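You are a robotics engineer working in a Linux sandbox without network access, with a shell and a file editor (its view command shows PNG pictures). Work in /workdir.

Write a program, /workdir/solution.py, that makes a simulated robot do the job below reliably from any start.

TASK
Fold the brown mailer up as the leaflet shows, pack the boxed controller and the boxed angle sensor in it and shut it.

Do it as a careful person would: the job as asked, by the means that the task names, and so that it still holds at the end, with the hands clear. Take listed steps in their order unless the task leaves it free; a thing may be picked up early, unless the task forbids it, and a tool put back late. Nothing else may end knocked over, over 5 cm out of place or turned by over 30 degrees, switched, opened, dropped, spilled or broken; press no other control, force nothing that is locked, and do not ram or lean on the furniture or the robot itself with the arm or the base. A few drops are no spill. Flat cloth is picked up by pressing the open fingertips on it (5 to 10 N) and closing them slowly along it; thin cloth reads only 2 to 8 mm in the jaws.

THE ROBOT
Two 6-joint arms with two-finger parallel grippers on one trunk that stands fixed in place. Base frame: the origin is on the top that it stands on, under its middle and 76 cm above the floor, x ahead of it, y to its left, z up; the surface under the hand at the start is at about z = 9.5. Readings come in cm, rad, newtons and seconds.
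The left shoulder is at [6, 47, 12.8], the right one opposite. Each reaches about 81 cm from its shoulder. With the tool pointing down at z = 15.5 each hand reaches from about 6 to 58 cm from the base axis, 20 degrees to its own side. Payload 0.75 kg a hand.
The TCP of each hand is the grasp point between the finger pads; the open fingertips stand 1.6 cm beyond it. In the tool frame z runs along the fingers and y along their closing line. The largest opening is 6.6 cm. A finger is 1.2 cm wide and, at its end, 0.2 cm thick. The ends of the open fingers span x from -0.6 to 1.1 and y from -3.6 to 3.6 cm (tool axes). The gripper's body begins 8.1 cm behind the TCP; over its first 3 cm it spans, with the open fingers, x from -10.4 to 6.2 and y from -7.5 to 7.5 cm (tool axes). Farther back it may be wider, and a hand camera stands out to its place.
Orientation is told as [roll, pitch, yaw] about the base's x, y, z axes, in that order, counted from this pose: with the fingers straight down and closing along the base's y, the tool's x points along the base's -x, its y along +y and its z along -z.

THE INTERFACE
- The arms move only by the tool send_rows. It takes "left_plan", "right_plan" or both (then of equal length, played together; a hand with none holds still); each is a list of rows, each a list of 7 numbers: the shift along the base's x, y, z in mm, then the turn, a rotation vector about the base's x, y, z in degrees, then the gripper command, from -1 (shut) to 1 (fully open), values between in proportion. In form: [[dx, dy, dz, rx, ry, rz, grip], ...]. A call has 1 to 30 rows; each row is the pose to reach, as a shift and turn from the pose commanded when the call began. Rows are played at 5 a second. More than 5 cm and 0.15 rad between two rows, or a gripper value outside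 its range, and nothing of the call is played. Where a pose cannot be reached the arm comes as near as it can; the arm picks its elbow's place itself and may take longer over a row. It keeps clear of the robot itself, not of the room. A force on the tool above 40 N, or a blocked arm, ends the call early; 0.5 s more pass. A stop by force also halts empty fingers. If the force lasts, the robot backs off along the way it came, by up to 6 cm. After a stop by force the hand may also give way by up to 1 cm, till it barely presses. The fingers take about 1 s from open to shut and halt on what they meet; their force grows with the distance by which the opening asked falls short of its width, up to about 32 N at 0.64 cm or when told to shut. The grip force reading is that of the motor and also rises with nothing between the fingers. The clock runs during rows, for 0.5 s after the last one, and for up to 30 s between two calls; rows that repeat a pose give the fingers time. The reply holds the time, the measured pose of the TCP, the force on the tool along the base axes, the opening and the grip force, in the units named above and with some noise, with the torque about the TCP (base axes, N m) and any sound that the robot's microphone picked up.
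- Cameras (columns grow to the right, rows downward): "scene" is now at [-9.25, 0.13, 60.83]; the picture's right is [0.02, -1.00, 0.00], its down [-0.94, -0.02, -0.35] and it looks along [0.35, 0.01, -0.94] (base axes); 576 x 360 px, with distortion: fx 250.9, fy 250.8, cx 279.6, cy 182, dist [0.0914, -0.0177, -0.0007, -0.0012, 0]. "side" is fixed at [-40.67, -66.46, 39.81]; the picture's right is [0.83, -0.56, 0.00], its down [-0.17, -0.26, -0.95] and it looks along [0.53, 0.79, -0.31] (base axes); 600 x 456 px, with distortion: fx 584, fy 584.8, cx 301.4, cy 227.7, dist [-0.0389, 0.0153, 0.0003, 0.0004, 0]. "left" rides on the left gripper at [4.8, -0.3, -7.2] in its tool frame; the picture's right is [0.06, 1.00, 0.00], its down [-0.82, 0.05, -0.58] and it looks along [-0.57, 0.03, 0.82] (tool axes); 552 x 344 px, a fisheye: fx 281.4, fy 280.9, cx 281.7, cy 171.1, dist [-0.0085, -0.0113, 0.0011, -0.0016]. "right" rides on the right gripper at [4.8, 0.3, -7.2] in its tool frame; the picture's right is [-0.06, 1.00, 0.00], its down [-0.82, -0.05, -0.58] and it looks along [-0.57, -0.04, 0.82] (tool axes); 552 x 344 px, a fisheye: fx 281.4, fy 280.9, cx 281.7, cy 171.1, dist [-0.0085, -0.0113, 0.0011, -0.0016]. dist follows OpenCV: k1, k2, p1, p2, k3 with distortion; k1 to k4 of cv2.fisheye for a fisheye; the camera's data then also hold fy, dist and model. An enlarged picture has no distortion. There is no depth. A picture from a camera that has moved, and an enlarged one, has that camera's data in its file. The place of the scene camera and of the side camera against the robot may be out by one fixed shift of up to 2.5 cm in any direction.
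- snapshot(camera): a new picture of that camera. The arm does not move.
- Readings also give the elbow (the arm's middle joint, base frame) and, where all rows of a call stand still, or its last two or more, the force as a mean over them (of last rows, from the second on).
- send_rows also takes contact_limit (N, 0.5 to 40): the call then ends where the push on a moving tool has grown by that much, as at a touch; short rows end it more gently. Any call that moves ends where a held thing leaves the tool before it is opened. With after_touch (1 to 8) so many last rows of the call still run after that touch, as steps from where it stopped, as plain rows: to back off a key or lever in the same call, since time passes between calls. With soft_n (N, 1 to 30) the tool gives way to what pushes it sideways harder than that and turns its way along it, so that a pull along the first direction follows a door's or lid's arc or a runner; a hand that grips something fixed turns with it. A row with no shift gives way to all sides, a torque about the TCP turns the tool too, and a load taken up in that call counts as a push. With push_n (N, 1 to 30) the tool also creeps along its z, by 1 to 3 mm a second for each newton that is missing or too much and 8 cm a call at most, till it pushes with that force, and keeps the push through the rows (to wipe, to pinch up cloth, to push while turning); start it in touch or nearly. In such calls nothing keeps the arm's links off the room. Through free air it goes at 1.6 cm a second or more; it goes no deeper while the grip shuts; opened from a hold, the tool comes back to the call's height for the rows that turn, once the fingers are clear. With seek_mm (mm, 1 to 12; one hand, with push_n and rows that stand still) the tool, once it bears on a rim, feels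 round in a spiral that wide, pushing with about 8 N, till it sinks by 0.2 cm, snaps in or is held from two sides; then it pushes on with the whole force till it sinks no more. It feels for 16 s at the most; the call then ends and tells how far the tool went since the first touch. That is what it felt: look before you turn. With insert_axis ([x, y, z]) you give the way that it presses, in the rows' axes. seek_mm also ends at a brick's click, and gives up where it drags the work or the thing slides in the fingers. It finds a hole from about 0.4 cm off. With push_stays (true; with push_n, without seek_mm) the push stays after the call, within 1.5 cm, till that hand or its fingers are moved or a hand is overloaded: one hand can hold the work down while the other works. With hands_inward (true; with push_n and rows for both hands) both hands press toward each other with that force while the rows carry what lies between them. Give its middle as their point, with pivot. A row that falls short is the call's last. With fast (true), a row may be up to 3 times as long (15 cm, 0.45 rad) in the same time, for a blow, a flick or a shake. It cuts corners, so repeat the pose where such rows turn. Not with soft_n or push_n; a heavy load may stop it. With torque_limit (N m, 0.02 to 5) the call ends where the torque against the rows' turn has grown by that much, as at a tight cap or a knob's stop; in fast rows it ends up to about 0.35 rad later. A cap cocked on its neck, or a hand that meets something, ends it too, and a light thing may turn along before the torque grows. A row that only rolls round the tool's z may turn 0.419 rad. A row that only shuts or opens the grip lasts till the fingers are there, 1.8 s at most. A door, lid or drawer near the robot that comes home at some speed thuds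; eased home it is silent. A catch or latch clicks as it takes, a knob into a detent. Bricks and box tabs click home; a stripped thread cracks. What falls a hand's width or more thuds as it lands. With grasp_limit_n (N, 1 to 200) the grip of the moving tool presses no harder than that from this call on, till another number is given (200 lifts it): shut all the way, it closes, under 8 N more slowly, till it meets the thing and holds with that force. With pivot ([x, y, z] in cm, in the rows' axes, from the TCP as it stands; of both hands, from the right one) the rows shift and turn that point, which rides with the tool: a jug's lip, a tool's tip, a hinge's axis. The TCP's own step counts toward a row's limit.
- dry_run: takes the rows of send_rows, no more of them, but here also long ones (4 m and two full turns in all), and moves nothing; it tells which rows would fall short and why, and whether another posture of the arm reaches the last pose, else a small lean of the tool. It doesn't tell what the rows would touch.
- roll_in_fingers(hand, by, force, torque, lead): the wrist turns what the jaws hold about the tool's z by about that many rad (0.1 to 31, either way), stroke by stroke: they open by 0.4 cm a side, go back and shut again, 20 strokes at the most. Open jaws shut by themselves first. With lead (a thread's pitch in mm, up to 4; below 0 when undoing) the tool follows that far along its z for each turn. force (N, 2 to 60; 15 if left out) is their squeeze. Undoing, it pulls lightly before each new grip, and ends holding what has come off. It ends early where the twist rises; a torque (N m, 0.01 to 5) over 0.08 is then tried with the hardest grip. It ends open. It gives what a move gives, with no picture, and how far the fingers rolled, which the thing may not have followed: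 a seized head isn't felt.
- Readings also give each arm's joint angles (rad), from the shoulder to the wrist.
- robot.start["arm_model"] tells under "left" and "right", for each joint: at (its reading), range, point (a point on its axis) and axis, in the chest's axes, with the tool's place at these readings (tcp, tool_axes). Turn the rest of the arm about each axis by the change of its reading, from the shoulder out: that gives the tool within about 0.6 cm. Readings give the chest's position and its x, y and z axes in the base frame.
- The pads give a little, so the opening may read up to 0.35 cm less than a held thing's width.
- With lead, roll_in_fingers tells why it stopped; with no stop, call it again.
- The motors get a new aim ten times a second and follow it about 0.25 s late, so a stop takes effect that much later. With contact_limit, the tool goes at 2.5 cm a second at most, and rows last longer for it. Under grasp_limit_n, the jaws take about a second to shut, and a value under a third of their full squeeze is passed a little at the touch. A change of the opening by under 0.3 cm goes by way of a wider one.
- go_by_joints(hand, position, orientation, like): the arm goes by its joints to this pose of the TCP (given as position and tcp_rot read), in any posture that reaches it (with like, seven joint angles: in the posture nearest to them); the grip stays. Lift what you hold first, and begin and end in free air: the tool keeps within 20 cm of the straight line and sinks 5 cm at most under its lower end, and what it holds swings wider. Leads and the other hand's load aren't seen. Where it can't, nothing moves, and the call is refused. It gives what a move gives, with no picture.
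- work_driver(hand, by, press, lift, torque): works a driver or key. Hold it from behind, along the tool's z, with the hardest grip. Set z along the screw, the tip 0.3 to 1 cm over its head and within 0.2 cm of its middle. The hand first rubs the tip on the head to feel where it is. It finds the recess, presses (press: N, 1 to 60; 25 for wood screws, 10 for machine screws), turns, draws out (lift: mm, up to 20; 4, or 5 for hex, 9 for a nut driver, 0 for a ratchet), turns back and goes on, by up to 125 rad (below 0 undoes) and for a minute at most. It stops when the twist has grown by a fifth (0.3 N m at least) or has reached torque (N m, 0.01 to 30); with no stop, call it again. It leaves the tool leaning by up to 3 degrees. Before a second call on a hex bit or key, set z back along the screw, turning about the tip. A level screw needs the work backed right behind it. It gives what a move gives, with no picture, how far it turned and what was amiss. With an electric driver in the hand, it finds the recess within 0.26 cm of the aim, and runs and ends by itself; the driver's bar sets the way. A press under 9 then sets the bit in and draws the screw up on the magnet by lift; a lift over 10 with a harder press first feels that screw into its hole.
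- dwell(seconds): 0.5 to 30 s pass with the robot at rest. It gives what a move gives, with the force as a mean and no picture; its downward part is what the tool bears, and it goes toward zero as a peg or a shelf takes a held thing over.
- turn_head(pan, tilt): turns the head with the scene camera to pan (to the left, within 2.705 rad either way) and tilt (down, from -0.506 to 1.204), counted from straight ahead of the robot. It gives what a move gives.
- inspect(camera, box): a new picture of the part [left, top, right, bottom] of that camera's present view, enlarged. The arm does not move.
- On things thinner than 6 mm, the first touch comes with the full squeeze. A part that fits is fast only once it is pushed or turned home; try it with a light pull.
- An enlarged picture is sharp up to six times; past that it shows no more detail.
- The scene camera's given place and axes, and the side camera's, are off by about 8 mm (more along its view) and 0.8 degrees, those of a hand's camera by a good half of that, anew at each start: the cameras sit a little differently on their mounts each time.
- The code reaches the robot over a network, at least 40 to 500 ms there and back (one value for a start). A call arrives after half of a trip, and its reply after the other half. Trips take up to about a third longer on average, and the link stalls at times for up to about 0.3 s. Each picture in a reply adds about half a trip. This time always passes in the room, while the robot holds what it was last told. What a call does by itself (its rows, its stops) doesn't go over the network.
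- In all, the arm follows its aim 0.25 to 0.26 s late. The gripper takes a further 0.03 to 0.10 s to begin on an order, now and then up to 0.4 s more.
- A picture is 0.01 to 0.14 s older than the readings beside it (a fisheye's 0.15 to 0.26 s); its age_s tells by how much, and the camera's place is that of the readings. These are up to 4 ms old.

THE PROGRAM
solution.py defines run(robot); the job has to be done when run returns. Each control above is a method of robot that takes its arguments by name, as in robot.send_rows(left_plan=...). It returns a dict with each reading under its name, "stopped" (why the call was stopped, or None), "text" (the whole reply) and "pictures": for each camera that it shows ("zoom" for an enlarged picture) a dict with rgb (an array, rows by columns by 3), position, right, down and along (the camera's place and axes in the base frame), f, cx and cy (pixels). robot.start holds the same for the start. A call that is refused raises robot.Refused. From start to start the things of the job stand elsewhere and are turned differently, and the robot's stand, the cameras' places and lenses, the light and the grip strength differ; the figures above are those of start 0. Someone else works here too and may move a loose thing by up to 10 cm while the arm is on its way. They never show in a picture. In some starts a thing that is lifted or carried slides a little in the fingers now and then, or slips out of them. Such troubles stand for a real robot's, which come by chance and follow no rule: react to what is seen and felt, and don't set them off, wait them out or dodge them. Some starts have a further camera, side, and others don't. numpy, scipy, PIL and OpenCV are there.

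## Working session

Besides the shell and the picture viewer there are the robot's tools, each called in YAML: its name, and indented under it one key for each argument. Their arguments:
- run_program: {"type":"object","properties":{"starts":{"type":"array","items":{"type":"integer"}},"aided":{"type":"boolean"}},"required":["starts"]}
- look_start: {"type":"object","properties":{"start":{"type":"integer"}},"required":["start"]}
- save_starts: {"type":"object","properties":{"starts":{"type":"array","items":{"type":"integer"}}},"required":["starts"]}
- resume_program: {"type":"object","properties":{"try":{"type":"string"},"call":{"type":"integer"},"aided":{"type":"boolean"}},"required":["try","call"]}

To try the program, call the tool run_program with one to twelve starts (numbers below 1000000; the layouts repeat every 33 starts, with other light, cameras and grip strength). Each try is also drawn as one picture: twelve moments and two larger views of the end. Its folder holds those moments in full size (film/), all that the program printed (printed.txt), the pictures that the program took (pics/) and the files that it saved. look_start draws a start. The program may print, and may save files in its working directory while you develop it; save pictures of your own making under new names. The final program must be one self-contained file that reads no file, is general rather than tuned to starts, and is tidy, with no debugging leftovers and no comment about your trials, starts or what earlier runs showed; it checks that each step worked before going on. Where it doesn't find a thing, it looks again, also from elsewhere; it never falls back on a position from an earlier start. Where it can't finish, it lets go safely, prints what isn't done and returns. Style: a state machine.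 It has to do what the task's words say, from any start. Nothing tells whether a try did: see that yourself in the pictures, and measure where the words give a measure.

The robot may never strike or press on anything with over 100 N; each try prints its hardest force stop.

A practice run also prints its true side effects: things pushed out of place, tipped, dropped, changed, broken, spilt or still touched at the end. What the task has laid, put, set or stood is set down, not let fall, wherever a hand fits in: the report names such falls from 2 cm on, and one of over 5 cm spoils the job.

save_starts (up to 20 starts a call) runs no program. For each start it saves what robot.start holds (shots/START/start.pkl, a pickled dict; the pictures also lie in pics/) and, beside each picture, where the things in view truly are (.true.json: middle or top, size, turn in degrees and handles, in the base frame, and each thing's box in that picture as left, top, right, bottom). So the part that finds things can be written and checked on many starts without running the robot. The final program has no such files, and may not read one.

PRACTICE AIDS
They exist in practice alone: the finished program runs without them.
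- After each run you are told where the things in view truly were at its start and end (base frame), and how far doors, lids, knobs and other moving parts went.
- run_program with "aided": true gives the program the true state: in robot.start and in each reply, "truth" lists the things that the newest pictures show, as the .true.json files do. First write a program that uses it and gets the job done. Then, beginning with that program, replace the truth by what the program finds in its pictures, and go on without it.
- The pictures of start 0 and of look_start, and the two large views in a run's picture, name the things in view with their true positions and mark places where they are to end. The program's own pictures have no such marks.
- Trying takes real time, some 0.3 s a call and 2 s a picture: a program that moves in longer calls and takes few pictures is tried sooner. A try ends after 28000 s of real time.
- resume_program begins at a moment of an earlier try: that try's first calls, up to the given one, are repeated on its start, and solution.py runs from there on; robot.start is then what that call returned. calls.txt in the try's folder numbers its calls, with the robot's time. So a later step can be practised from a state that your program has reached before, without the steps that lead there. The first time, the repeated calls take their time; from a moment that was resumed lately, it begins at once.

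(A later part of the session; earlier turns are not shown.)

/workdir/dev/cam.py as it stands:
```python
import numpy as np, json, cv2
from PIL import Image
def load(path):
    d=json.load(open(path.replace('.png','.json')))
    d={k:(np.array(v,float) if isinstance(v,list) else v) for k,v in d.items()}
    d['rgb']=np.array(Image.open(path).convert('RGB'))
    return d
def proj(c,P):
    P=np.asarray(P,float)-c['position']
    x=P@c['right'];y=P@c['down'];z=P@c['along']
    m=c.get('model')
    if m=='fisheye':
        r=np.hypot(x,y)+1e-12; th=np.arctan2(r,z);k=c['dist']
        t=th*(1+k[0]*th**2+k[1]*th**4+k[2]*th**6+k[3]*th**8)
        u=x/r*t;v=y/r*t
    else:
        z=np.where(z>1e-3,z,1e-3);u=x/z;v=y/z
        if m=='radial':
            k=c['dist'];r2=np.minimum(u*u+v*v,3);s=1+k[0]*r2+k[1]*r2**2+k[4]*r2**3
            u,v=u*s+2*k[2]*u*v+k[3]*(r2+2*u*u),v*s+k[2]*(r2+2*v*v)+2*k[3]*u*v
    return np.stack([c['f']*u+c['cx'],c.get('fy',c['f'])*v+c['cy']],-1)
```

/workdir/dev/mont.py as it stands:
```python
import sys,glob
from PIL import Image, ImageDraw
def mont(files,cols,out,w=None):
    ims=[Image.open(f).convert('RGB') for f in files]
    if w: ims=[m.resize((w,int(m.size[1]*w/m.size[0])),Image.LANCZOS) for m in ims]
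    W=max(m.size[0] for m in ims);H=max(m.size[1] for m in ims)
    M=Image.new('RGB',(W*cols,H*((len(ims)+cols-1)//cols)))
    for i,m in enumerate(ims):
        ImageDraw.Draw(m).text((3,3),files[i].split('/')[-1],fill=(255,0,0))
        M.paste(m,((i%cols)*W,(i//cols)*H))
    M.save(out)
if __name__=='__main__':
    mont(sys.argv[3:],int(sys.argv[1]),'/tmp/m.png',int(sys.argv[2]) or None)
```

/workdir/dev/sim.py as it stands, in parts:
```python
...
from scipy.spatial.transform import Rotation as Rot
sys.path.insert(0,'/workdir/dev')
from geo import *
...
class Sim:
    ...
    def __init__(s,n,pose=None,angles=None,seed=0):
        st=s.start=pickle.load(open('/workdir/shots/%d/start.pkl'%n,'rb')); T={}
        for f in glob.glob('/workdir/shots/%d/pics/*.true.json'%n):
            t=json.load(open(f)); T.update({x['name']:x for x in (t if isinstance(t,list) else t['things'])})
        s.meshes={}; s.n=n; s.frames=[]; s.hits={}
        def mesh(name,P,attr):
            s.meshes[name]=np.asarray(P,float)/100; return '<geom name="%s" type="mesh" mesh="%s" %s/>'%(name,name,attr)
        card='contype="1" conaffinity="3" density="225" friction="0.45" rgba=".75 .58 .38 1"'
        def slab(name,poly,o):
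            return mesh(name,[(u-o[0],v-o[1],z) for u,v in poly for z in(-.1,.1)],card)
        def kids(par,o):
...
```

View /workdir/start0/pics/000_scene.png

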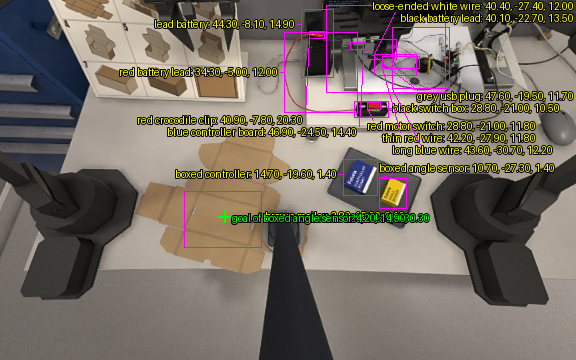

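View /workdir/start0/pics/000_side.png

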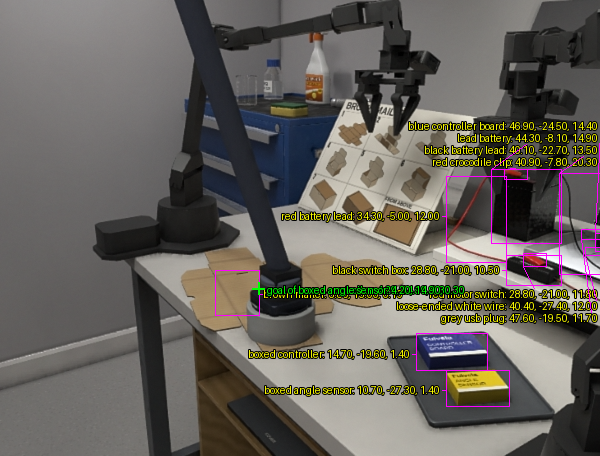

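```bash
cd /workdir; for d in runs/*; do echo $d $(ls $d/pics 2>/dev/null | wc -l); done | tr '\n' ';'; ls runs/026_start13 runs/026_start13/pics runs/029_start13/pics runs/020_start18/pics | tr '\n' ' '; cat runs/026_start13/pics/000_left.json; ls pics
```

```text
runs/003_start6 22;runs/004_start1 50;runs/005_start21 28;runs/006_start21 20;runs/007_start6 22;runs/008_start18 34;runs/009_start18 8;runs/010_start18 26;runs/011_start18 26;runs/012_start18 6;runs/013_start18 26;runs/014_start18 32;runs/015_start18 24;runs/016_start18 22;runs/017_start18 6;runs/018_start18 6;runs/019_start18 8;runs/020_start1 24;runs/020_start18 24;runs/020_start21 24;runs/020_start6 24;runs/021_start18 10;runs/021_start6 26;runs/022_start18 30;runs/022_start21 28;runs/022_start6 50;runs/023_start0 20;runs/024_start25 22;runs/024_start6 22;runs/025_start13 40;runs/025_start16 24;runs/025_start31 40;runs/026_start1 44;runs/026_start13 44;runs/027_start13 24;runs/028_start13 8;runs/029_start13 22;runs/020_start18/pics: 000_left.json 000_left.png 000_right.json 000_right.png 000_scene.json 000_scene.png 000_side.json 000_side.png 014_left.json 014_left.png 015_right.json 015_right.png 025_left.json 025_left.png 026_right.json 026_right.png 036_left.json 036_left.png 037_right.json 037_right.png 047_left.json 047_left.png 048_right.json 048_right.png  runs/026_start13: calls.txt film film.png log.pkl log.txt pics printed.txt solution.py state.pkl  runs/026_start13/pics: 000_left.json 000_left.png 000_right.json 000_right.png 000_scene.json 000_scene.png 000_side.json 000_side.png 002_scene.json 002_scene.png 014_zoom.json 014_zoom.png 022_zoom.json 022_zoom.png 031_zoom.json 031_zoom.png 037_left.json 037_left.png 040_zoom.json 040_zoom.png 042_zoom.json 042_zoom.png 044_zoom.json 044_zoom.png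 049_zoom.json 049_zoom.png 052_zoom.json 052_zoom.png 055_zoom.json 055_zoom.png 060_zoom.json 060_zoom.png 064_zoom.json 064_zoom.png 069_zoom.json 069_zoom.png 072_zoom.json 072_zoom.png 077_zoom.json 077_zoom.png 079_zoom.json 079_zoom.png 082_zoom.json 082_zoom.png  runs/029_start13/pics: 093_scene.json 093_scene.png 094_zoom.json 094_zoom.png 095_left.json 095_left.png 096_right.json 096_right.png 099_zoom.json 099_zoom.png 104_zoom.json 104_zoom.png 108_zoom.json 108_zoom.png 113_zoom.json 113_zoom.png 116_zoom.json 116_zoom.png 121_zoom.json 121_zoom.png 125_zoom.json 125_zoom.png {"position": [26.22, 36.68, 31.81], "right": [-0.0587, 0.9983, 0.0043], "down": [0.8203, 0.0458, 0.57], "along": [0.5688, 0.037, -0.8216], "f": 281.4, "cx": 281.7, "cy": 171.1, "fy": 280.9, "dist": [-0.0085, -0.0113, 0.0011, -0.0016], "model": "fisheye", "age_s": 0.241}
```

```bash
cd /workdir; python3 dev/mont.py 3 500 runs/026_start13/pics/037_left.png runs/026_start13/pics/052_zoom.png runs/029_start13/pics/104_zoom.png runs/029_start13/pics/095_left.png runs/020_start18/pics/014_left.png runs/020_start18/pics/015_right.png; cat runs/026_start13/pics/052_zoom.json
```

```text
{"position": [-9.42, 2.03, 60.91], "right": [0.2944, -0.9557, 0.0], "down": [-0.8907, -0.2744, -0.3624], "along": [0.3463, 0.1067, -0.932], "f": 1343.3, "cx": 618.9, "cy": -185.5, "age_s": 0.065}
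```

View /tmp/m.png

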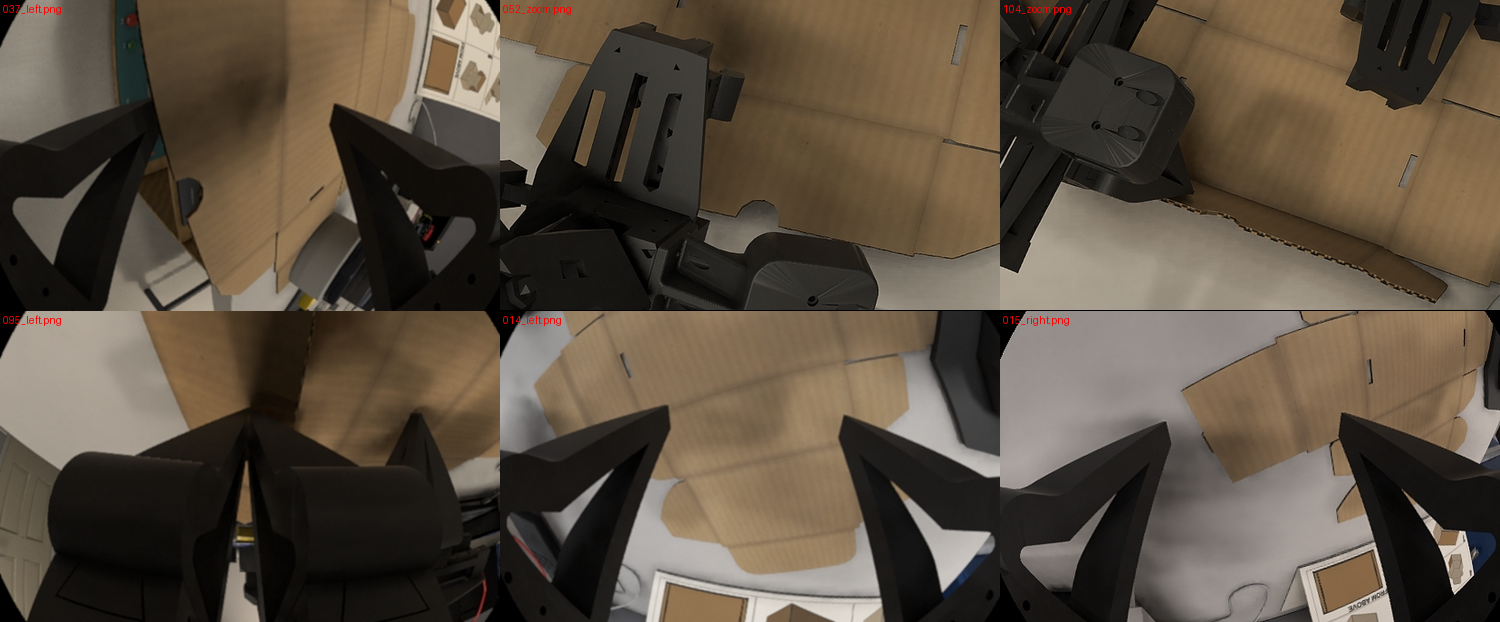

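```bash
mkdir -p /workdir/src; cd /workdir/src
cat > a_geometry.py <<'EOF'
"""Folds a roll-end mailer, packs two boxed parts in it and shuts it.

Lengths are in cm and angles in degrees, except joint angles (rad). The mailer's own axes are u (across, to its
right), v (from the front wall to the lid) and w (up from its floor).
"""
import copy

import cv2
import numpy as np
from scipy.spatial.transform import Rotation

# ---------------------------------------------------------------- vectors and turns


def vec(*values):
    return np.array(values, float)


def unit(v):
    return v / np.maximum(np.linalg.norm(v, axis=-1, keepdims=True), 1e-9)


def sin(degrees):
    return np.sin(np.radians(degrees))


def cos(degrees):
    return np.cos(np.radians(degrees))


def wrap(degrees):
    return (degrees + 180) % 360 - 180


def heading(v):
    return float(np.degrees(np.arctan2(v[1], v[0])))


def level(degrees):
    return vec(cos(degrees), sin(degrees), 0)


def turn(rotation_vector):
    return cv2.Rodrigues(np.radians(np.asarray(rotation_vector, float)))[0]


def turn_vector(matrix):
    return np.degrees(Rotation.from_matrix(matrix).as_rotvec())


X, Y, Z = np.eye(3)

# ---------------------------------------------------------------- the mailer

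CARD = 0.2
HALF_DEPTH = 4.85
WALL = 6.25
EAR_HINGE = 7.92
SIDE_HINGE = 8.2
LID = 9.45
WING_HINGE = 7.24
SIDES = {'left': -1, 'right': 1}


def make_panels():
    """name: (parent, a point on the hinge, the hinge's axis, the outline on the flat blank)."""
    def mirrored(half):
        return half + [(-u, v) for u, v in reversed(half)]

    panels = {
        'floor': (None, (0, 0), (1, 0), mirrored([(8.2, -4.85), (8.2, 4.85)])),
        'front wall': ('floor', (0, -4.85), (-1, 0), mirrored([(7.92, -11.1), (7.92, -4.85)])),
        'back wall': ('floor', (0, 4.85), (1, 0), mirrored([(7.92, 4.85), (7.92, 11.1)])),
        'lid': ('back wall', (0, 11.1), (1, 0), mirrored([(7.24, 11.1), (7.24, 20.55)])),
        'tuck flap': ('lid', (0, 20.55), (1, 0),
                      mirrored([(6.75, 20.55), (6.75, 24.3), (6.4, 25.3), (5.6, 25.95), (4.7, 26.15)])),
    }
    ear = [(7.92, 5.15), (12.0, 5.15), (12.35, 5.5), (12.35, 9.45), (9.9, 10.75), (7.92, 10.9)]
    wing = [(7.24, 11.3), (8.3, 11.45), (9.4, 11.9), (10.6, 12.8), (11.6, 13.9), (12.55, 15.3), (12.55, 18.1),
            (7.24, 19.9)]
    for side, s in SIDES.items():
        for part, parent, hinge, outline in (
                ('front ear', 'front wall', 7.92, [(u, -v) for u, v in ear]),
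                ('back ear', 'back wall', 7.92, ear),
                ('outer wall', 'floor', 8.2, [(8.2, -4.85), (8.8, -5), (14.45, -5), (14.45, 5), (8.8, 5), (8.2, 4.85)]),
                ('wall top', side + ' outer wall', 14.45, [(14.45, -4.63), (15.02, -4.63), (15.02, 4.63), (14.45, 4.63)]),
                ('inner wall', side + ' wall top', 15.02, [(15.02, -4.63), (21.05, -4.33), (21.05, 4.33), (15.02, 4.63)]),
                ('lid wing', 'lid', 7.24, wing)):
            panels[f'{side} {part}'] = (parent, (s * hinge, 0), (0, -s), [(s * u, v) for u, v in outline])
    return panels


PANELS = make_panels()
NAMES = list(PANELS)


class Mailer:
    """Where the middle of the mailer's floor is, how the floor is turned and how far each crease is folded."""

    def __init__(self, origin, yaw):
        self.origin = vec(origin[0], origin[1], CARD / 2)
        self.axes = turn(yaw * Z)
        self.fold = dict.fromkeys(NAMES[1:], 0.0)

    @property
    def yaw(self):
        return heading(self.axes[:, 0])

    def at(self, u, v, w=0.0):
        return self.origin + self.axes @ vec(u, v, w)

    def along(self, u, v, w=0.0):
        return self.axes @ vec(u, v, w)

    def frames(self):
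        """For each panel, the turn and the shift that take points of the flat blank to where they now are."""
        frames = {'floor': (self.axes, self.origin)}
        for name, (parent, pivot, axis, _) in PANELS.items():
            if parent:
                bend, pivot = turn(self.fold[name] * vec(*axis, 0)), vec(*pivot, 0)
                axes, origin = frames[parent]
                frames[name] = (axes @ bend, origin + axes @ (pivot - bend @ pivot))
        return frames

    def on(self, name, u, v, w=0.0):
        axes, origin = self.frames()[name]
        return origin + axes @ vec(u, v, w)

    def folded(self, fold):
        other = copy.deepcopy(self)
        other.fold.update(fold)
        return other

EOF
cat > b_vision.py <<'EOF'
# ---------------------------------------------------------------- pictures


class View:
    """A picture with its camera's lens and place."""

    def __init__(self, picture):
        self.position = np.array(picture['position'], float)
        self.axes = Rotation.from_matrix(np.array([picture[k] for k in ('right', 'down', 'along')], float).T).as_matrix()
        self.focal = vec(picture['f'], picture.get('fy', picture['f']))
        self.centre = vec(picture['cx'], picture['cy'])
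        self.fisheye = picture.get('model') == 'fisheye'
        self.dist = np.array(picture.get('dist', np.zeros(5)), float)
        self.rgb = np.asarray(picture['rgb'])
        self.size = vec(*self.rgb.shape[1::-1])
        red, _, blue = np.moveaxis(np.log(cv2.GaussianBlur(self.rgb.astype(np.float32), (0, 0), 0.6) + 10), 2, 0)
        self.layers = np.dstack([red - blue, blue, red])

    def project(self, points):
        local = (points - self.position) @ self.axes
        k = self.dist
        if self.fisheye:
            radius = np.hypot(local[..., 0], local[..., 1]) + 1e-9
            angle = np.minimum(np.arctan2(radius, local[..., 2]), 1.4)
            flat = local[..., :2] * (angle * np.polyval([*k[::-1], 1], angle ** 2) / radius)[..., None]
        else:
            flat = local[..., :2] / np.maximum(local[..., 2:], 1e-3)
            x, y = flat[..., 0], flat[..., 1]
            r2 = np.minimum(x * x + y * y, 3)
            scale = np.polyval([k[4], k[1], k[0], 1], r2)
            flat = np.stack([x * scale + 2 * k[2] * x * y + k[3] * (r2 + 2 * x * x),
                             y * scale + 2 * k[3] * x * y + k[2] * (r2 + 2 * y * y)], -1)
        return flat * self.focal + self.centre

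    def inside(self, pixels, margin=2):
        return ((pixels > margin) & (pixels < self.size - 1 - margin)).all(-1)

    def sample(self, pixels):
        """Warmth (log red over blue), log blue and log red at a grid of pixels."""
        return cv2.remap(self.layers, pixels.astype(np.float32), None, cv2.INTER_LINEAR, borderMode=cv2.BORDER_REPLICATE)

    def moved(self, shift, rotation_vector, about=None):
        other = copy.copy(self)
        about = self.position if about is None else about
        rotation = turn(rotation_vector)
        other.position, other.axes = about + shift + rotation @ (self.position - about), rotation @ self.axes
        return other


def make_edges(spacing=0.35):
    """Points along the rim of each panel, with the rim's direction, its outward normal and whether it is a crease."""
    rows = []
    for index, (name, (parent, pivot, axis, outline)) in enumerate(PANELS.items()):
        corners = np.array(outline, float)
        hinges = [(vec(*p), vec(*a), np.array(o) @ vec(*a)) for n, (up, p, a, o) in PANELS.items() if up == name]
        for a, b in zip(corners, np.roll(corners, -1, 0)):
            tangent = unit(b - a)
            normal = vec(tangent[1], -tangent[0])
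            normal *= np.sign(normal @ (a - corners.mean(0)))
            if parent and abs(tangent @ axis) > 0.999 and abs((a - pivot) @ normal) < 1e-6:
                continue
            count = max(1, round(np.linalg.norm(b - a) / spacing))
            for t in (np.arange(count) + 0.5) / count:
                p = a + t * (b - a)
                crease = any(abs(tangent @ d) > 0.999 and abs((p - q) @ normal) < 1e-6 and span.min() < p @ d < span.max()
                             for q, d, span in hinges)
                if name != 'front wall' or abs(p[0]) > 1.3:
                    rows.append((index, *p, 0, *tangent, 0, *normal, 0, crease))
    rows = np.array(rows)
    return rows[:, 0].astype(int), rows[:, 1:4], rows[:, 4:7], rows[:, 7:10], rows[:, 10] > 0


def make_bounds():
    """For each panel, the lines that bound it, as rows (a, b, c) with a u + b v + c < 0 inside."""
    bounds = []
    for _, _, _, outline in PANELS.values():
        corners = np.array(outline, float)
        normals = unit(np.roll(corners, -1, 0) - corners) @ [[0, -1], [1, 0]]
        normals *= np.sign(((corners - corners.mean(0)) * normals).sum(1))[:, None]
        bounds.append(np.c_[normals, -(normals * corners).sum(1)])
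    return bounds


EDGE_PANEL, EDGE_POINT, EDGE_TANGENT, EDGE_NORMAL, EDGE_CREASE = make_edges()
BOUNDS = make_bounds()


def stacked_frames(mailer):
    frames = mailer.frames()
    return np.array([frames[n][0] for n in NAMES]), np.array([frames[n][1] for n in NAMES])


def apply(axes, vectors):
    return np.einsum('nij,nj->ni', axes, vectors)


def first_hit(frames, eye, points):
    """How far along each line from the eye (0) through a point (1) the first card lies; infinite if none does."""
    nearest = np.full(len(points), np.inf)
    for axes, origin, bounds in zip(*frames, BOUNDS):
        start, ray = (eye - origin) @ axes, (points - eye) @ axes
        t = -start[2] / np.where(abs(ray[:, 2]) < 1e-9, 1e-9, ray[:, 2])
        hit = ((start[:2] + t[:, None] * ray[:, :2]) @ bounds[:, :2].T + bounds[:, 2]).max(1) < 0.02
        nearest = np.where(hit & (t > 0) & (t < nearest), t, nearest)
    return nearest


class Outline:
    """The mailer's edges that a view should show, and where the picture has them."""

    def __init__(self, mailer, view, reach):
        frames = stacked_frames(mailer)
        axes = frames[0][EDGE_PANEL]
        points = apply(axes, EDGE_POINT) + frames[1][EDGE_PANEL]
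        tangent, normal = apply(axes, EDGE_TANGENT), apply(axes, EDGE_NORMAL)
        distance = np.linalg.norm(points - view.position, axis=1)
        ray = (points - view.position) / distance[:, None]
        across = unit(np.cross(ray, tangent))
        across *= np.where((across * normal).sum(1) < 0, -1, 1)[:, None]
        seen = (1 - first_hit(frames, view.position, points)) * distance < 0.3
        seen &= view.inside(view.project(points)) & (abs((ray * tangent).sum(1)) < 0.9)
        clear = np.ones(len(points), bool)
        for gap in (0.12, 0.3, 0.55):
            clear &= np.isinf(first_hit(frames, view.position, points + gap * across))
        keep = seen & clear
        self.panel = EDGE_PANEL[keep]
        face = np.sign((axes[:, :, 2] * across).sum(1))[:, None]
        self.local = (EDGE_POINT + face * CARD / 2 * Z)[keep]
        points = self.points(frames)
        pixels = view.project(points)
        step = (view.project(points + 0.05 * across[keep]) - pixels) / 0.05
        self.normal = unit(view.project(points + 0.05 * tangent[keep]) - pixels) @ [[0, -1], [1, 0]]
        self.normal *= np.sign((self.normal * step).sum(1))[:, None]
        self.scale = (self.normal * step).sum(1)
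        self.target, self.weight = pixels, np.zeros(len(pixels))
        if len(pixels):
            self.search(view, pixels, reach)

    def points(self, frames):
        return apply(frames[0][self.panel], self.local) + frames[1][self.panel]

    def search(self, view, pixels, reach):
        """Finds the step from warm card to a paler, greyer ground along each edge's normal."""
        pitch = np.maximum(0.6, 0.06 * self.scale)
        count = int(np.ceil((reach * self.scale / pitch).max())) + 6
        steps = np.arange(-count, count + 1)
        grid = pixels[:, None] + (pitch[:, None] * steps)[..., None] * self.normal[:, None]
        warmth, blue, _ = np.moveaxis(view.sample(grid), 2, 0)

        def mean(values, first, last):
            return sum(np.roll(values, -k, 1) for k in range(first, last + 1)) / (last - first + 1)

        offset = pitch[:, None] * steps / self.scale[:, None]
        score = np.minimum(mean(warmth, -5, -2) - mean(warmth, 2, 5), 0.45)
        score *= (mean(blue, 2, 5) > mean(blue, -5, -2) - 0.15) & (abs(steps) < count - 5) & view.inside(grid, 4)
        slope = np.roll(blue - warmth, -1, 1) - np.roll(blue - warmth, 1, 1)
        merit = (score > 0.22) * (score + 0.4 * np.clip(slope, 0, 0.6)) * np.maximum(0, 1 - 0.5 * (offset / reach) ** 2)
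        rows, best = np.arange(len(pixels))[:, None], merit.argmax(1)[:, None]
        around = np.clip(best + np.arange(-2, 3), 0, 2 * count)
        pull = np.maximum(slope[rows, around], 1e-3) ** 2
        found = (steps[around] * pull).sum(1) / pull.sum(1)
        self.target = pixels + (pitch * found)[:, None] * self.normal
        self.weight = (merit[rows, best][:, 0] > 0.15) * 1.0

    def misfit(self, frames, view):
        """How far (cm) each edge lies from where the picture has it."""
        return ((view.project(self.points(frames)) - self.target) * self.normal).sum(1) / self.scale


def fit(build, spread, reaches=(1.6, 1.0, 0.6, 0.4, 0.3, 0.3)):
    """Finds the changes x, expected within `spread`, for which the mailer and the views of build(x) agree best.

    Gives x, its remaining uncertainty and the number of edge points that agree."""
    spread = np.array(spread, float)
    x = np.zeros(len(spread))
    for reach in reaches:
        mailer, views = build(x)
        outlines = [Outline(mailer, view, reach) for view in views]

        def misfit(x):
            mailer, views = build(x)
            frames = stacked_frames(mailer)
            return np.concatenate([o.misfit(frames, v) for o, v in zip(outlines, views)])

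        error = misfit(x)
        slopes = np.array([(misfit(x + 0.01 * d) - error) / 0.01 for d in np.eye(len(x))]).T
        found = np.concatenate([o.weight for o in outlines])
        step = np.zeros(len(x))
        for width in (1.0, 0.5, 0.35, 0.25):
            weight = found / (1 + ((error + slopes @ step) / (width * reach)) ** 2) ** 2 / 0.15 ** 2
            normal = (slopes.T * weight) @ slopes + np.diag(spread ** -2)
            step = -np.linalg.solve(normal, (slopes.T * weight) @ error + x / spread ** 2)
        x = x + step
    agree = int((found * (abs(error + slopes @ step) < 0.12)).sum())
    return x, np.sqrt(np.diag(np.linalg.inv(normal))), agree

EOF
cat > ../dev/v.py <<'EOF'
import sys,glob,json,pickle,time
sys.path.insert(0,'/workdir/dev')
for f in sorted(glob.glob('/workdir/src/[ab]_*.py')): exec(compile(open(f).read(),f,'exec'))
np.set_printoptions(precision=2,suppress=True,linewidth=170)
from cam import load
def start(n): return pickle.load(open('/workdir/shots/%d/start.pkl'%n,'rb'))
def things(n):
    T={}
    for f in glob.glob('/workdir/shots/%d/pics/*.true.json'%n): T.update({x['name']:x for x in json.load(open(f))['things']})
    return T
def overlay(m,v,k=1.0,reach=0.4,text=''):
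    im=cv2.resize(np.ascontiguousarray(v.rgb),None,fx=k,fy=k,interpolation=cv2.INTER_CUBIC); o=Outline(m,v,reach); fr=stacked_frames(m)
    P=v.project(o.points(fr)); e=o.misfit(fr,v)
    for p,w,x in zip(P,o.weight,e):
        cv2.circle(im,tuple((((p+.5)*k-.5)*8).astype(int)),8,(0,0,255) if w==0 else (0,255,0) if abs(x)<0.12 else (255,0,0),-1,cv2.LINE_AA,3)
    cv2.putText(im,text,(4,16),0,0.5,(255,0,0),1); return im
def save(ims,cols,name='/tmp/m.png'):
    H=max(i.shape[0] for i in ims); W=max(i.shape[1] for i in ims); M=np.zeros((H*((len(ims)+cols-1)//cols),W*cols,3),np.uint8)
    for i,m in enumerate(ims): M[i//cols*H:,i%cols*W:][:m.shape[0],:m.shape[1]]=m
    cv2.imwrite(name,M[...,::-1])
EOF
cd /workdir; python3 - <<'EOF'
exec(open('dev/v.py').read())
L,pics,tr=pickle.load(open('runs/020_start18/cal.pkl','rb'))
print(type(pics[0]),len(pics[0])); 
for x in pics[0]: print(type(x), x if not isinstance(x,dict) else list(x.keys()))
print(tr[0]); print(L[0])
EOF
tail -40 runs/020_start18/solution.py
```

```text
<class 'tuple'> 3
<class 'str'> left
<class 'dict'> ['position', 'right', 'down', 'along', 'f', 'cx', 'cy', 'fy', 'dist', 'model', 'age_s', 'rgb']
<class 'tuple'> (array([13.71, 24.73, 10.62]), array([[-1.  ,  0.  , -0.01],
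       [ 0.  ,  0.99, -0.16],
       [ 0.  , -0.16, -0.99]]))
{'name': 'brown mailer', 'centre': [10.4, 21.0, 0.1], 'size': [16.4, 9.7, 0.2], 'yaw': -68.0, 'tilt': 0, 'foot_top_z': [0.0, 0.3]}
('left', 'j', 4.9, (array([18., 26., 24.]), array([[-1.,  0.,  0.],
       [ 0.,  1.,  0.],
       [ 0.,  0., -1.]])), (array([18.21, 25.84, 23.44]), array([[-1.  ,  0.  , -0.01],
       [ 0.  ,  1.  ,  0.02],
       [ 0.01,  0.02, -1.  ]])), array([ 1.05, -0.36,  1.92,  0.  ,  1.61,  1.04]), [1.4, -2.4, 1.1], [0.08, 0.02, 0.0])
    return (p,R@TW,e,w) if full else (p,R@TW)
def ik(h,p,R,ref=None):
    s=SG[h];d=p-20*R[:,2]-SH[h];az=np.arctan2(d[1],d[0]);r=np.hypot(d[0],d[1]);D=np.hypot(r,d[2]);L=np.hypot(6,30)
    c=(L*L+900-D*D)/(60*L)
    if abs(c)>1: return None
    el=np.arctan2(d[2],r)+np.arccos((L*L+D*D-900)/(2*L*D))
    q1=np.arctan2(30,6)-el;q2=np.pi-np.arccos(c)+np.arctan2(6,30)
    W=(rz(az)@ry(q1+q2-np.pi/2)).T@R@TW.T
    b=np.arccos(np.clip(W[0,0],-1,1));a=np.arctan2(W[1,0],-W[2,0]);g=np.arctan2(W[0,1],W[0,2])
    wr=lambda x:(x+np.pi)%(2*np.pi)-np.pi
    S=[A(s*az,q1,q2,s*a,b,s*g),A(s*az,q1,q2,wr(s*a+np.pi),-b,wr(s*g+np.pi))]
    if ref is None: return S[0]
    return min(S,key=lambda q:np.abs(q-ref).sum())
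def jq(r,h): return np.delete(np.array(r[h+'_joint angles']),2)
def run(robot):
    rng=np.random.default_rng(1); log=[]; pics=[]
    st=robot.start
    eul=lambda R:[float(x) for x in Rot.from_matrix(R@R0).as_euler('xyz')]
    b=Bot(robot)
    b.go(left=(b.tip('left')*[1,1,0]+A(0,0,31),None,1),right=(b.tip('right')*[1,1,0]+A(0,0,31),None,1),v=4)
    b.go(left=(A(20,26,28),R0,1),right=(A(20,-6,28),R0,1),v=4)
    for h,p in (('left',A(18,26,24)),('right',A(18,-6,24))):
        b.last=robot.go_by_joints(hand=h,position=p.tolist(),orientation=eul(R0))
        print(b.last['text'][:1200] if h=='left' else '')
        b.cmd[h]=(p,R0)
    def rec(tag):
        for h in SH: log.append((h,tag,b.last['time_s'],b.cmd[h],b.pose(h),jq(b.last,h),b.last[h+'_ft_force'],b.last[h+'_torque']))
    rec('j')
    P=[((14,24,8),tool((0,-1),10,180),(14,2,8),tool((0,1),20,0)),
       ((20,20,9),tool((0,-1),30,90),(18,4,9),tool((0,1),45,0)),
       ((10,22,9),tool((1,0),40,0),(14,-2,8),tool((0,1),10,90)),
       ((16,28,9),tool((-1,0),35,180),(14,10,8),tool((0,1),35,-90))]
    for l,RL,r,RR in P:
        l=A(*l);r=A(*r)
        b.go(left=(l+A(0,0,4),RL,1),right=(r+A(0,0,4),RR,1),v=3); rec('m')
        for d in [(0,0,-3),(0,0,2.5),(2,2,0),(-2,-2,0),(0,2,-2),(0,-2,0)]:
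            l=l+A(*d)+(A(0,0,4) if d==(0,0,-3) else 0);r=r+A(*d)+(A(0,0,4) if d==(0,0,-3) else 0)
            b.go(left=(l,RL,1),right=(r,RR,1),v=1.0,hold=1); rec('s')
        for c in ('left','right'): pics.append((c,robot.snapshot(camera=c)['pictures'][c],b.pose(c)))
    pickle.dump((log,pics,st.get('truth')),open('cal.pkl','wb'))
```

```bash
cd /workdir; cat > /tmp/t1.py <<'EOF'
exec(open('/workdir/dev/v.py').read())
ims=[]
for n in range(33):
    t=things(n)['brown mailer']; m=Mailer(t['centre'],t['yaw']); v=View(start(n)['pictures']['scene'])
    t0=time.time()
    x,s,a=fit(lambda x:(m,[v.moved(x[:3],x[3:],m.origin)]),[2,2,2,1,1,1],(3,2,1.2,.8,.5,.4,.3))
    print(n,x,s,a,'%.2f'%(time.time()-t0))
    if n<6: ims.append(overlay(m,v.moved(x[:3],x[3:],m.origin),1.6)[150:500,100:620])
save(ims,3)
EOF
python3 /tmp/t1.py
```

```text
0 [-0.53  0.49  1.26  0.14  0.02 -0.22] [0.02 0.03 0.08 0.21 0.21 0.07] 368 0.27
1 [ 1.41 -0.82  0.48 -0.54  0.07 -1.08] [0.02 0.02 0.06 0.18 0.16 0.08] 422 0.24
2 [ 0.59 -0.05  1.34 -0.27 -0.3   0.7 ] [0.02 0.03 0.08 0.24 0.18 0.07] 355 0.22
3 [-0.55  1.08  1.38  0.42  0.71  0.18] [0.02 0.03 0.06 0.25 0.15 0.08] 382 0.23
4 [-0.61 -1.8   0.87 -0.54  0.08  0.4 ] [0.02 0.03 0.07 0.15 0.19 0.07] 372 0.24
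5 [ 0.32 -0.39  0.25 -0.47 -0.42 -0.93] [0.02 0.02 0.08 0.21 0.21 0.07] 358 0.25
6 [-1.18 -1.48 -0.45 -0.38  0.54  0.51] [0.03 0.02 0.08 0.19 0.14 0.07] 379 0.25
7 [-0.03 -1.54  0.7  -0.87  1.14 -0.36] [0.02 0.02 0.07 0.17 0.16 0.06] 389 0.24
8 [-1.26  0.06  1.2  -0.05  0.52 -0.33] [0.02 0.03 0.08 0.17 0.22 0.07] 352 0.26
9 [-0.44  0.12  1.3   0.11 -0.6   1.14] [0.02 0.03 0.07 0.2  0.23 0.08] 338 0.27
10 [-0.42 -0.42  1.29  0.15  0.02 -0.07] [0.02 0.03 0.07 0.19 0.21 0.07] 351 0.26
11 [ 1.12 -0.35  1.18  0.08  0.36 -0.36] [0.02 0.03 0.08 0.17 0.19 0.06] 350 0.25
12 [-0.37 -1.72  1.44 -0.31  0.69 -0.71] [0.02 0.03 0.08 0.19 0.17 0.07] 345 0.25
13 [-0.69  0.8   1.47  0.16  0.31  0.06] [0.02 0.03 0.07 0.21 0.15 0.07] 366 0.26
14 [ 0.51  1.05 -0.21  0.43 -0.19 -0.83] [0.02 0.03 0.08 0.23 0.17 0.07] 360 0.25
15 [ 1.3  -1.04 -0.97 -0.63  0.31  0.  ] [0.02 0.02 0.08 0.2  0.16 0.07] 352 0.27
16 [ 0.48 -1.01  1.77 -0.02  0.23 -0.83] [0.02 0.03 0.07 0.21 0.16 0.07] 383 0.26
17 [ 1.4  -2.21  1.48 -1.09  0.35  0.35] [0.04 0.04 0.09 0.14 0.15 0.08] 336 0.24
18 [ 3.11 -0.53  1.09 -0.21 -0.77 -0.98] [0.03 0.02 0.07 0.21 0.16 0.08] 379 0.23
19 [-0.93 -0.98 -0.51 -0.04  0.63  0.39] [0.03 0.03 0.07 0.24 0.15 0.09] 360 0.24
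20 [ 0.8   0.72  1.41 -0.37 -0.04  0.87] [0.03 0.03 0.07 0.2  0.16 0.08] 365 0.23
21 [ 0.71 -0.28  1.14  0.16  0.33 -0.72] [0.02 0.03 0.07 0.22 0.13 0.08] 397 0.23
22 [ 0.84 -0.51  2.02  0.2   0.13 -0.45] [0.02 0.03 0.07 0.22 0.13 0.08] 388 0.24
23 [-0.77  0.76  0.23  0.25  0.19 -0.08] [0.02 0.02 0.07 0.13 0.17 0.06] 391 0.25
24 [-0.55 -1.03  0.71 -0.19  0.23  0.58] [0.02 0.03 0.1  0.19 0.22 0.07] 328 0.23
25 [-0.39 -0.09  0.43  0.8   0.3  -0.69] [0.02 0.02 0.08 0.2  0.15 0.07] 377 0.25
26 [ 0.55  0.61 -0.41  0.16  0.5   0.07] [0.03 0.03 0.06 0.17 0.15 0.08] 397 0.23
27 [-1.26  0.1   0.58 -0.04  0.77  1.12] [0.02 0.03 0.07 0.22 0.14 0.08] 402 0.24
28 [ 0.72  0.06  0.11 -0.49 -0.24 -0.8 ] [0.02 0.03 0.08 0.24 0.21 0.07] 346 0.23
29 [-0.3  -0.57  1.54  0.3  -0.3   0.46] [0.02 0.03 0.08 0.18 0.21 0.07] 347 0.25
30 [ 0.03  0.85  0.7  -0.11 -0.05  1.45] [0.02 0.03 0.07 0.2  0.18 0.06] 372 0.23
31 [ 0.31  1.29  1.73 -0.2  -0.29  0.98] [0.02 0.03 0.07 0.21 0.15 0.07] 367 0.25
32 [-0.96 -0.45  0.37 -0.58  0.36  0.8 ] [0.02 0.02 0.08 0.15 0.2  0.06] 359 0.24
```

View /tmp/m.png

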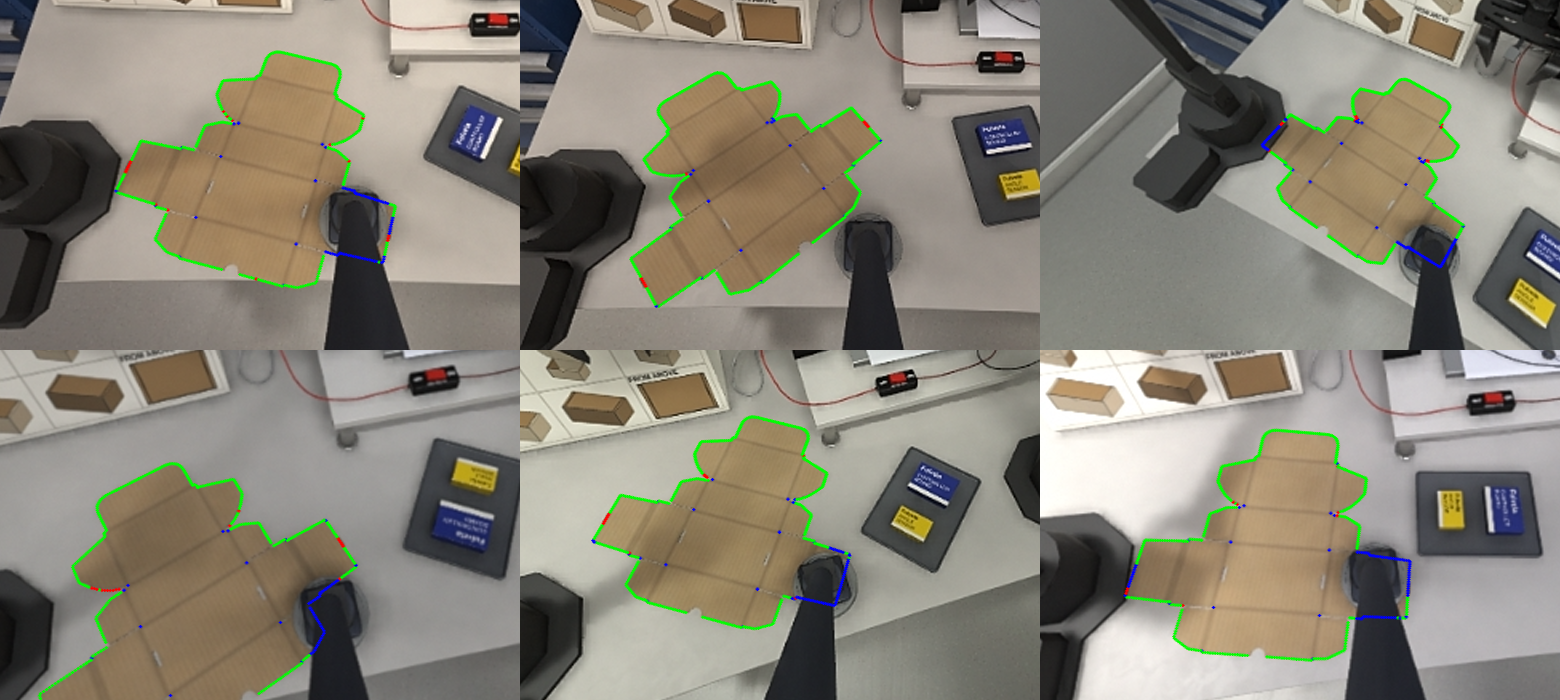

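```bash
cd /workdir; cat > /tmp/t2.py <<'EOF'
exec(open('/workdir/dev/v.py').read())
import itertools
ims=[]
def coarse(m,v,about):
    best=None
    for r in (-6,0,6):
      for sh in ((0,0,0),):
        x0=np.r_[sh,0,0,0]; v0=v.moved(vec(*sh),r*TZ,about)
        x,s,a=fit(lambda x:(m,[v0.moved(x[:3],x[3:],about)]),[1,1,1,4,4,4],(2.5,2,1.5,1.2,.8,.5,.4,.3))
        if best is None or a>best[2]: best=(v0.moved(x[:3],x[3:],about),s,a)
    return best
for n in (18,6,1,21):
    L,pics,tr=pickle.load(open('runs/020_start%d/cal.pkl'%n,'rb'))
    t=things(n)['brown mailer']; m=Mailer(t['centre'],t['yaw'])
    for h,p,(P,R) in pics:
        v=View(p); TZ=R[:,2]; w,s,a=coarse(m,v,P); D=w.axes@v.axes.T
        sh=w.position+D@(P-v.position)-P
        print(n,h,'P',P,'z',R[:,2],'| shift',sh,'tool',sh@R,'rot base',turn_vector(D),'tool',turn_vector(D)@R,'sd %.2f %.2f'%(s[:3].max(),s[3:].max()),a)
        if n==18: ims.append(overlay(m,w,0.7))
save(ims,4)
EOF
python3 /tmp/t2.py
```

```text
18 left P [13.71 24.73 10.62] z [-0.01 -0.16 -0.99] | shift [ 0.88  0.78 -0.27] tool [-0.88  0.82  0.14] rot base [1.9  2.46 0.29] tool [-1.88  2.38 -0.69] sd 0.07 0.18 206
18 right P [13.85  1.25  9.06] z [-0.01  0.3  -0.95] | shift [ 0.06  0.68 -0.57] tool [-0.07  0.47  0.75] rot base [-0.06 -4.6   5.22] tool [ 0.1  -2.82 -6.36] sd 0.09 0.17 181
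18 left P [19.73 21.27 11.48] z [-0.01 -0.49 -0.87] | shift [ 0.09  0.63 -0.48] tool [-0.78 -0.09  0.11] rot base [ 0.43  2.36 -0.45] tool [-2.27 -0.43 -0.77] sd 0.08 0.24 188
18 right P [17.75  2.78  9.56] z [-0.01  0.68 -0.74] | shift [-0.32  0.57 -0.66] tool [ 0.31 -0.03  0.88] rot base [-0.56 -5.91  4.39] tool [ 0.62 -1.37 -7.23] sd 0.08 0.12 201
18 left P [17.24 22.06  9.25] z [ 0.21 -0.61 -0.76] | shift [-0.01  0.44 -0.8 ] tool [-0.75 -0.41  0.34] rot base [ 0.97  2.13 -0.13] tool [-0.77 -1.98 -1.01] sd 0.05 0.17 164
18 right P [16.63  1.28  7.79] z [ 0.09  0.56 -0.82] | shift [-0.28  0.65 -0.43] tool [0.43 0.13 0.69] rot base [-0.5  -5.23  5.2 ] tool [-0.68 -1.23 -7.25] sd 0.08 0.22 153
18 left P [23.72 26.39  9.67] z [-0.68 -0.62 -0.4 ] | shift [0.35 0.41 1.01] tool [-0.35  0.63 -0.88] rot base [-2.38  2.17  0.26] tool [-3.08 -0.98  0.17] sd 0.34 0.70 105
18 right P [14.93 10.25  6.23] z [-0.14  0.11 -0.98] | shift [-0.33  0.51 -0.93] tool [-0.38 -0.26  1.01] rot base [ 0.45 -3.64  4.42] tool [ 1.4   2.81 -4.81] sd 0.10 0.20 131
6 left P [13.84 24.78 10.7 ] z [-0.01 -0.16 -0.99] | shift [-0.06  0.07  0.49] tool [ 0.06 -0.01 -0.49] rot base [ 0.7  -1.96  0.54] tool [-0.7  -2.02 -0.23] sd 0.09 0.23 202
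6 right P [13.96  1.3   8.93] z [-0.01  0.3  -0.95] | shift [ 0.01 -0.27  0.49] tool [-0.01 -0.11 -0.55] rot base [ 0.23  1.93 -3.55] tool [-0.25  0.77  3.97] sd 0.09 0.18 194
6 left P [19.9  21.31 11.52] z [-0.01 -0.49 -0.87] | shift [-0.41  0.14  0.27] tool [ 0.01  0.41 -0.3 ] rot base [ 1.28 -0.88  0.14] tool [ 0.84 -1.28  0.29] sd 0.07 0.20 236
6 right P [17.68  2.8   9.53] z [-0.01  0.68 -0.74] | shift [ 0.27 -0.29  0.3 ] tool [-0.26 -0.01 -0.42] rot base [ 0.7   2.76 -3.36] tool [-0.74 -0.24  4.33] sd 0.10 0.16 209
6 left P [17.18 21.76  9.24] z [ 0.2  -0.61 -0.77] | shift [-0.58 -0.16  0.52] tool [ 0.09  0.67 -0.42] rot base [ 0.16 -0.77 -0.42] tool [0.28 0.19 0.83] sd 0.06 0.16 187
6 right P [16.63  1.31  7.95] z [ 0.08  0.56 -0.82] | shift [ 0.09 -0.35  0.31] tool [-0.16 -0.06 -0.45] rot base [ 0.23  2.51 -3.65] tool [ 0.14 -0.05  4.43] sd 0.08 0.23 160
6 left P [23.63 26.33  9.69] z [-0.68 -0.61 -0.4 ] | shift [-0.33  0.6  -0.32] tool [-0.47 -0.6  -0.01] rot base [ 3.64  0.6  -1.77] tool [ 2.98 -1.8  -2.16] sd 0.28 0.59 109
6 right P [14.7   9.96  6.34] z [-0.13  0.11 -0.99] | shift [-0.02  0.19  0.63] tool [-0.21 -0.17 -0.6 ] rot base [ 0.47  2.83 -2.72] tool [-0.49 -2.62  2.93] sd 0.08 0.19 150
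1 left P [13.81 24.73 10.7 ] z [-0.01 -0.16 -0.99] | shift [0.24 0.7  0.42] tool [-0.24  0.62 -0.53] rot base [ 2.17  0.85 -1.66] tool [-2.18  1.11  1.48] sd 0.06 0.19 203
1 right P [13.89  1.24  9.03] z [-0.    0.3  -0.95] | shift [-0.25  0.41 -0.08] tool [0.25 0.36 0.2 ] rot base [ 1.75  1.1  -0.72] tool [-1.75  0.84  1.01] sd 0.07 0.19 181
1 left P [19.72 21.17 11.39] z [-0.01 -0.49 -0.87] | shift [0.21 0.53 0.28] tool [-0.33 -0.2  -0.51] rot base [ 1.19  0.95 -2.37] tool [-1.99 -1.21  1.59] sd 0.06 0.18 221
1 right P [17.71  2.78  9.63] z [-0.01  0.68 -0.73] | shift [ 0.32  0.18 -0.02] tool [-0.32  0.12  0.14] rot base [ 1.21  0.3  -1.64] tool [-1.24 -0.89  1.39] sd 0.08 0.21 189
1 left P [17.34 21.97  9.27] z [ 0.21 -0.61 -0.77] | shift [0.17 0.58 0.08] tool [-0.19 -0.43 -0.38] rot base [ 1.58  0.45 -2.15] tool [-0.69 -1.99  1.7 ] sd 0.05 0.17 178
1 right P [16.63  1.29  7.75] z [ 0.09  0.56 -0.82] | shift [-0.02  0.28  0.04] tool [0.13 0.22 0.12] rot base [ 1.96  0.96 -0.88] tool [-1.57  1.    1.43] sd 0.08 0.35 177
1 left P [23.8  26.4   9.64] z [-0.68 -0.62 -0.4 ] | shift [0.34 0.86 0.28] tool [-0.34 -0.24 -0.87] rot base [-1.88  1.48 -1.55] tool [-1.63 -2.12  0.98] sd 0.44 0.86 100
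1 right P [14.83 10.13  6.43] z [-0.13  0.1  -0.99] | shift [-0.49  0.62 -0.15] tool [-0.69 -0.29  0.28] rot base [ 1.76  0.53 -0.64] tool [ 1.36 -1.31  0.45] sd 0.05 0.14 155
21 left P [13.79 24.8  10.76] z [-0.01 -0.16 -0.99] | shift [ 1.09 -0.15 -0.88] tool [-1.1  -0.01  0.89] rot base [ 1.67 -2.73 -0.08] tool [-1.67 -2.68  0.5 ] sd 0.06 0.15 241
21 right P [13.83  1.43  9.03] z [-0.01  0.3  -0.95] | shift [-0.47  0.25  0.74] tool [ 0.48  0.46 -0.63] rot base [ 0.82 -0.37 -2.02] tool [-0.84 -0.96  1.81] sd 0.06 0.14 227
21 left P [19.64 21.2  11.59] z [-0.01 -0.49 -0.87] | shift [ 0.21 -0.04 -1.27] tool [-0.59 -0.22  1.12] rot base [ 2.63 -0.77 -0.63] tool [ 0.38 -2.64  0.9 ] sd 0.06 0.20 178
21 right P [17.82  2.7   9.66] z [-0.02  0.68 -0.74] | shift [-0.54 -0.12  0.6 ] tool [ 0.56  0.31 -0.51] rot base [ 0.45  0.39 -1.68] tool [-0.48 -0.84  1.5 ] sd 0.06 0.15 238
21 left P [17.37 22.02  9.26] z [ 0.2  -0.61 -0.77] | shift [ 0.07 -0.49 -0.95] tool [-0.25 -0.    1.04] rot base [ 1.48 -0.43 -1.48] tool [ 0.16 -1.29  1.69] sd 0.05 0.17 150
21 right P [16.62  1.41  7.56] z [ 0.09  0.56 -0.83] | shift [-0.61  0.18  0.82] tool [ 0.76  0.34 -0.63] rot base [ 1.    0.43 -1.41] tool [-0.97 -0.06  1.5 ] sd 0.05 0.21 198
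21 left P [23.83 26.42  9.74] z [-0.68 -0.62 -0.39] | shift [-1.    0.03 -0.59] tool [-0.53 -0.52  0.89] rot base [ 4.63  1.38 -2.78] tool [ 3.64 -3.06 -2.92] sd 0.37 0.89 90
21 right P [14.81 10.24  6.34] z [-0.13  0.1  -0.99] | shift [-0.04  0.01  0.61] tool [-0.14 -0.   -0.6 ] rot base [ 0.66 -0.64 -2.35] tool [1.28 0.28 2.17] sd 0.10 0.27 149
```

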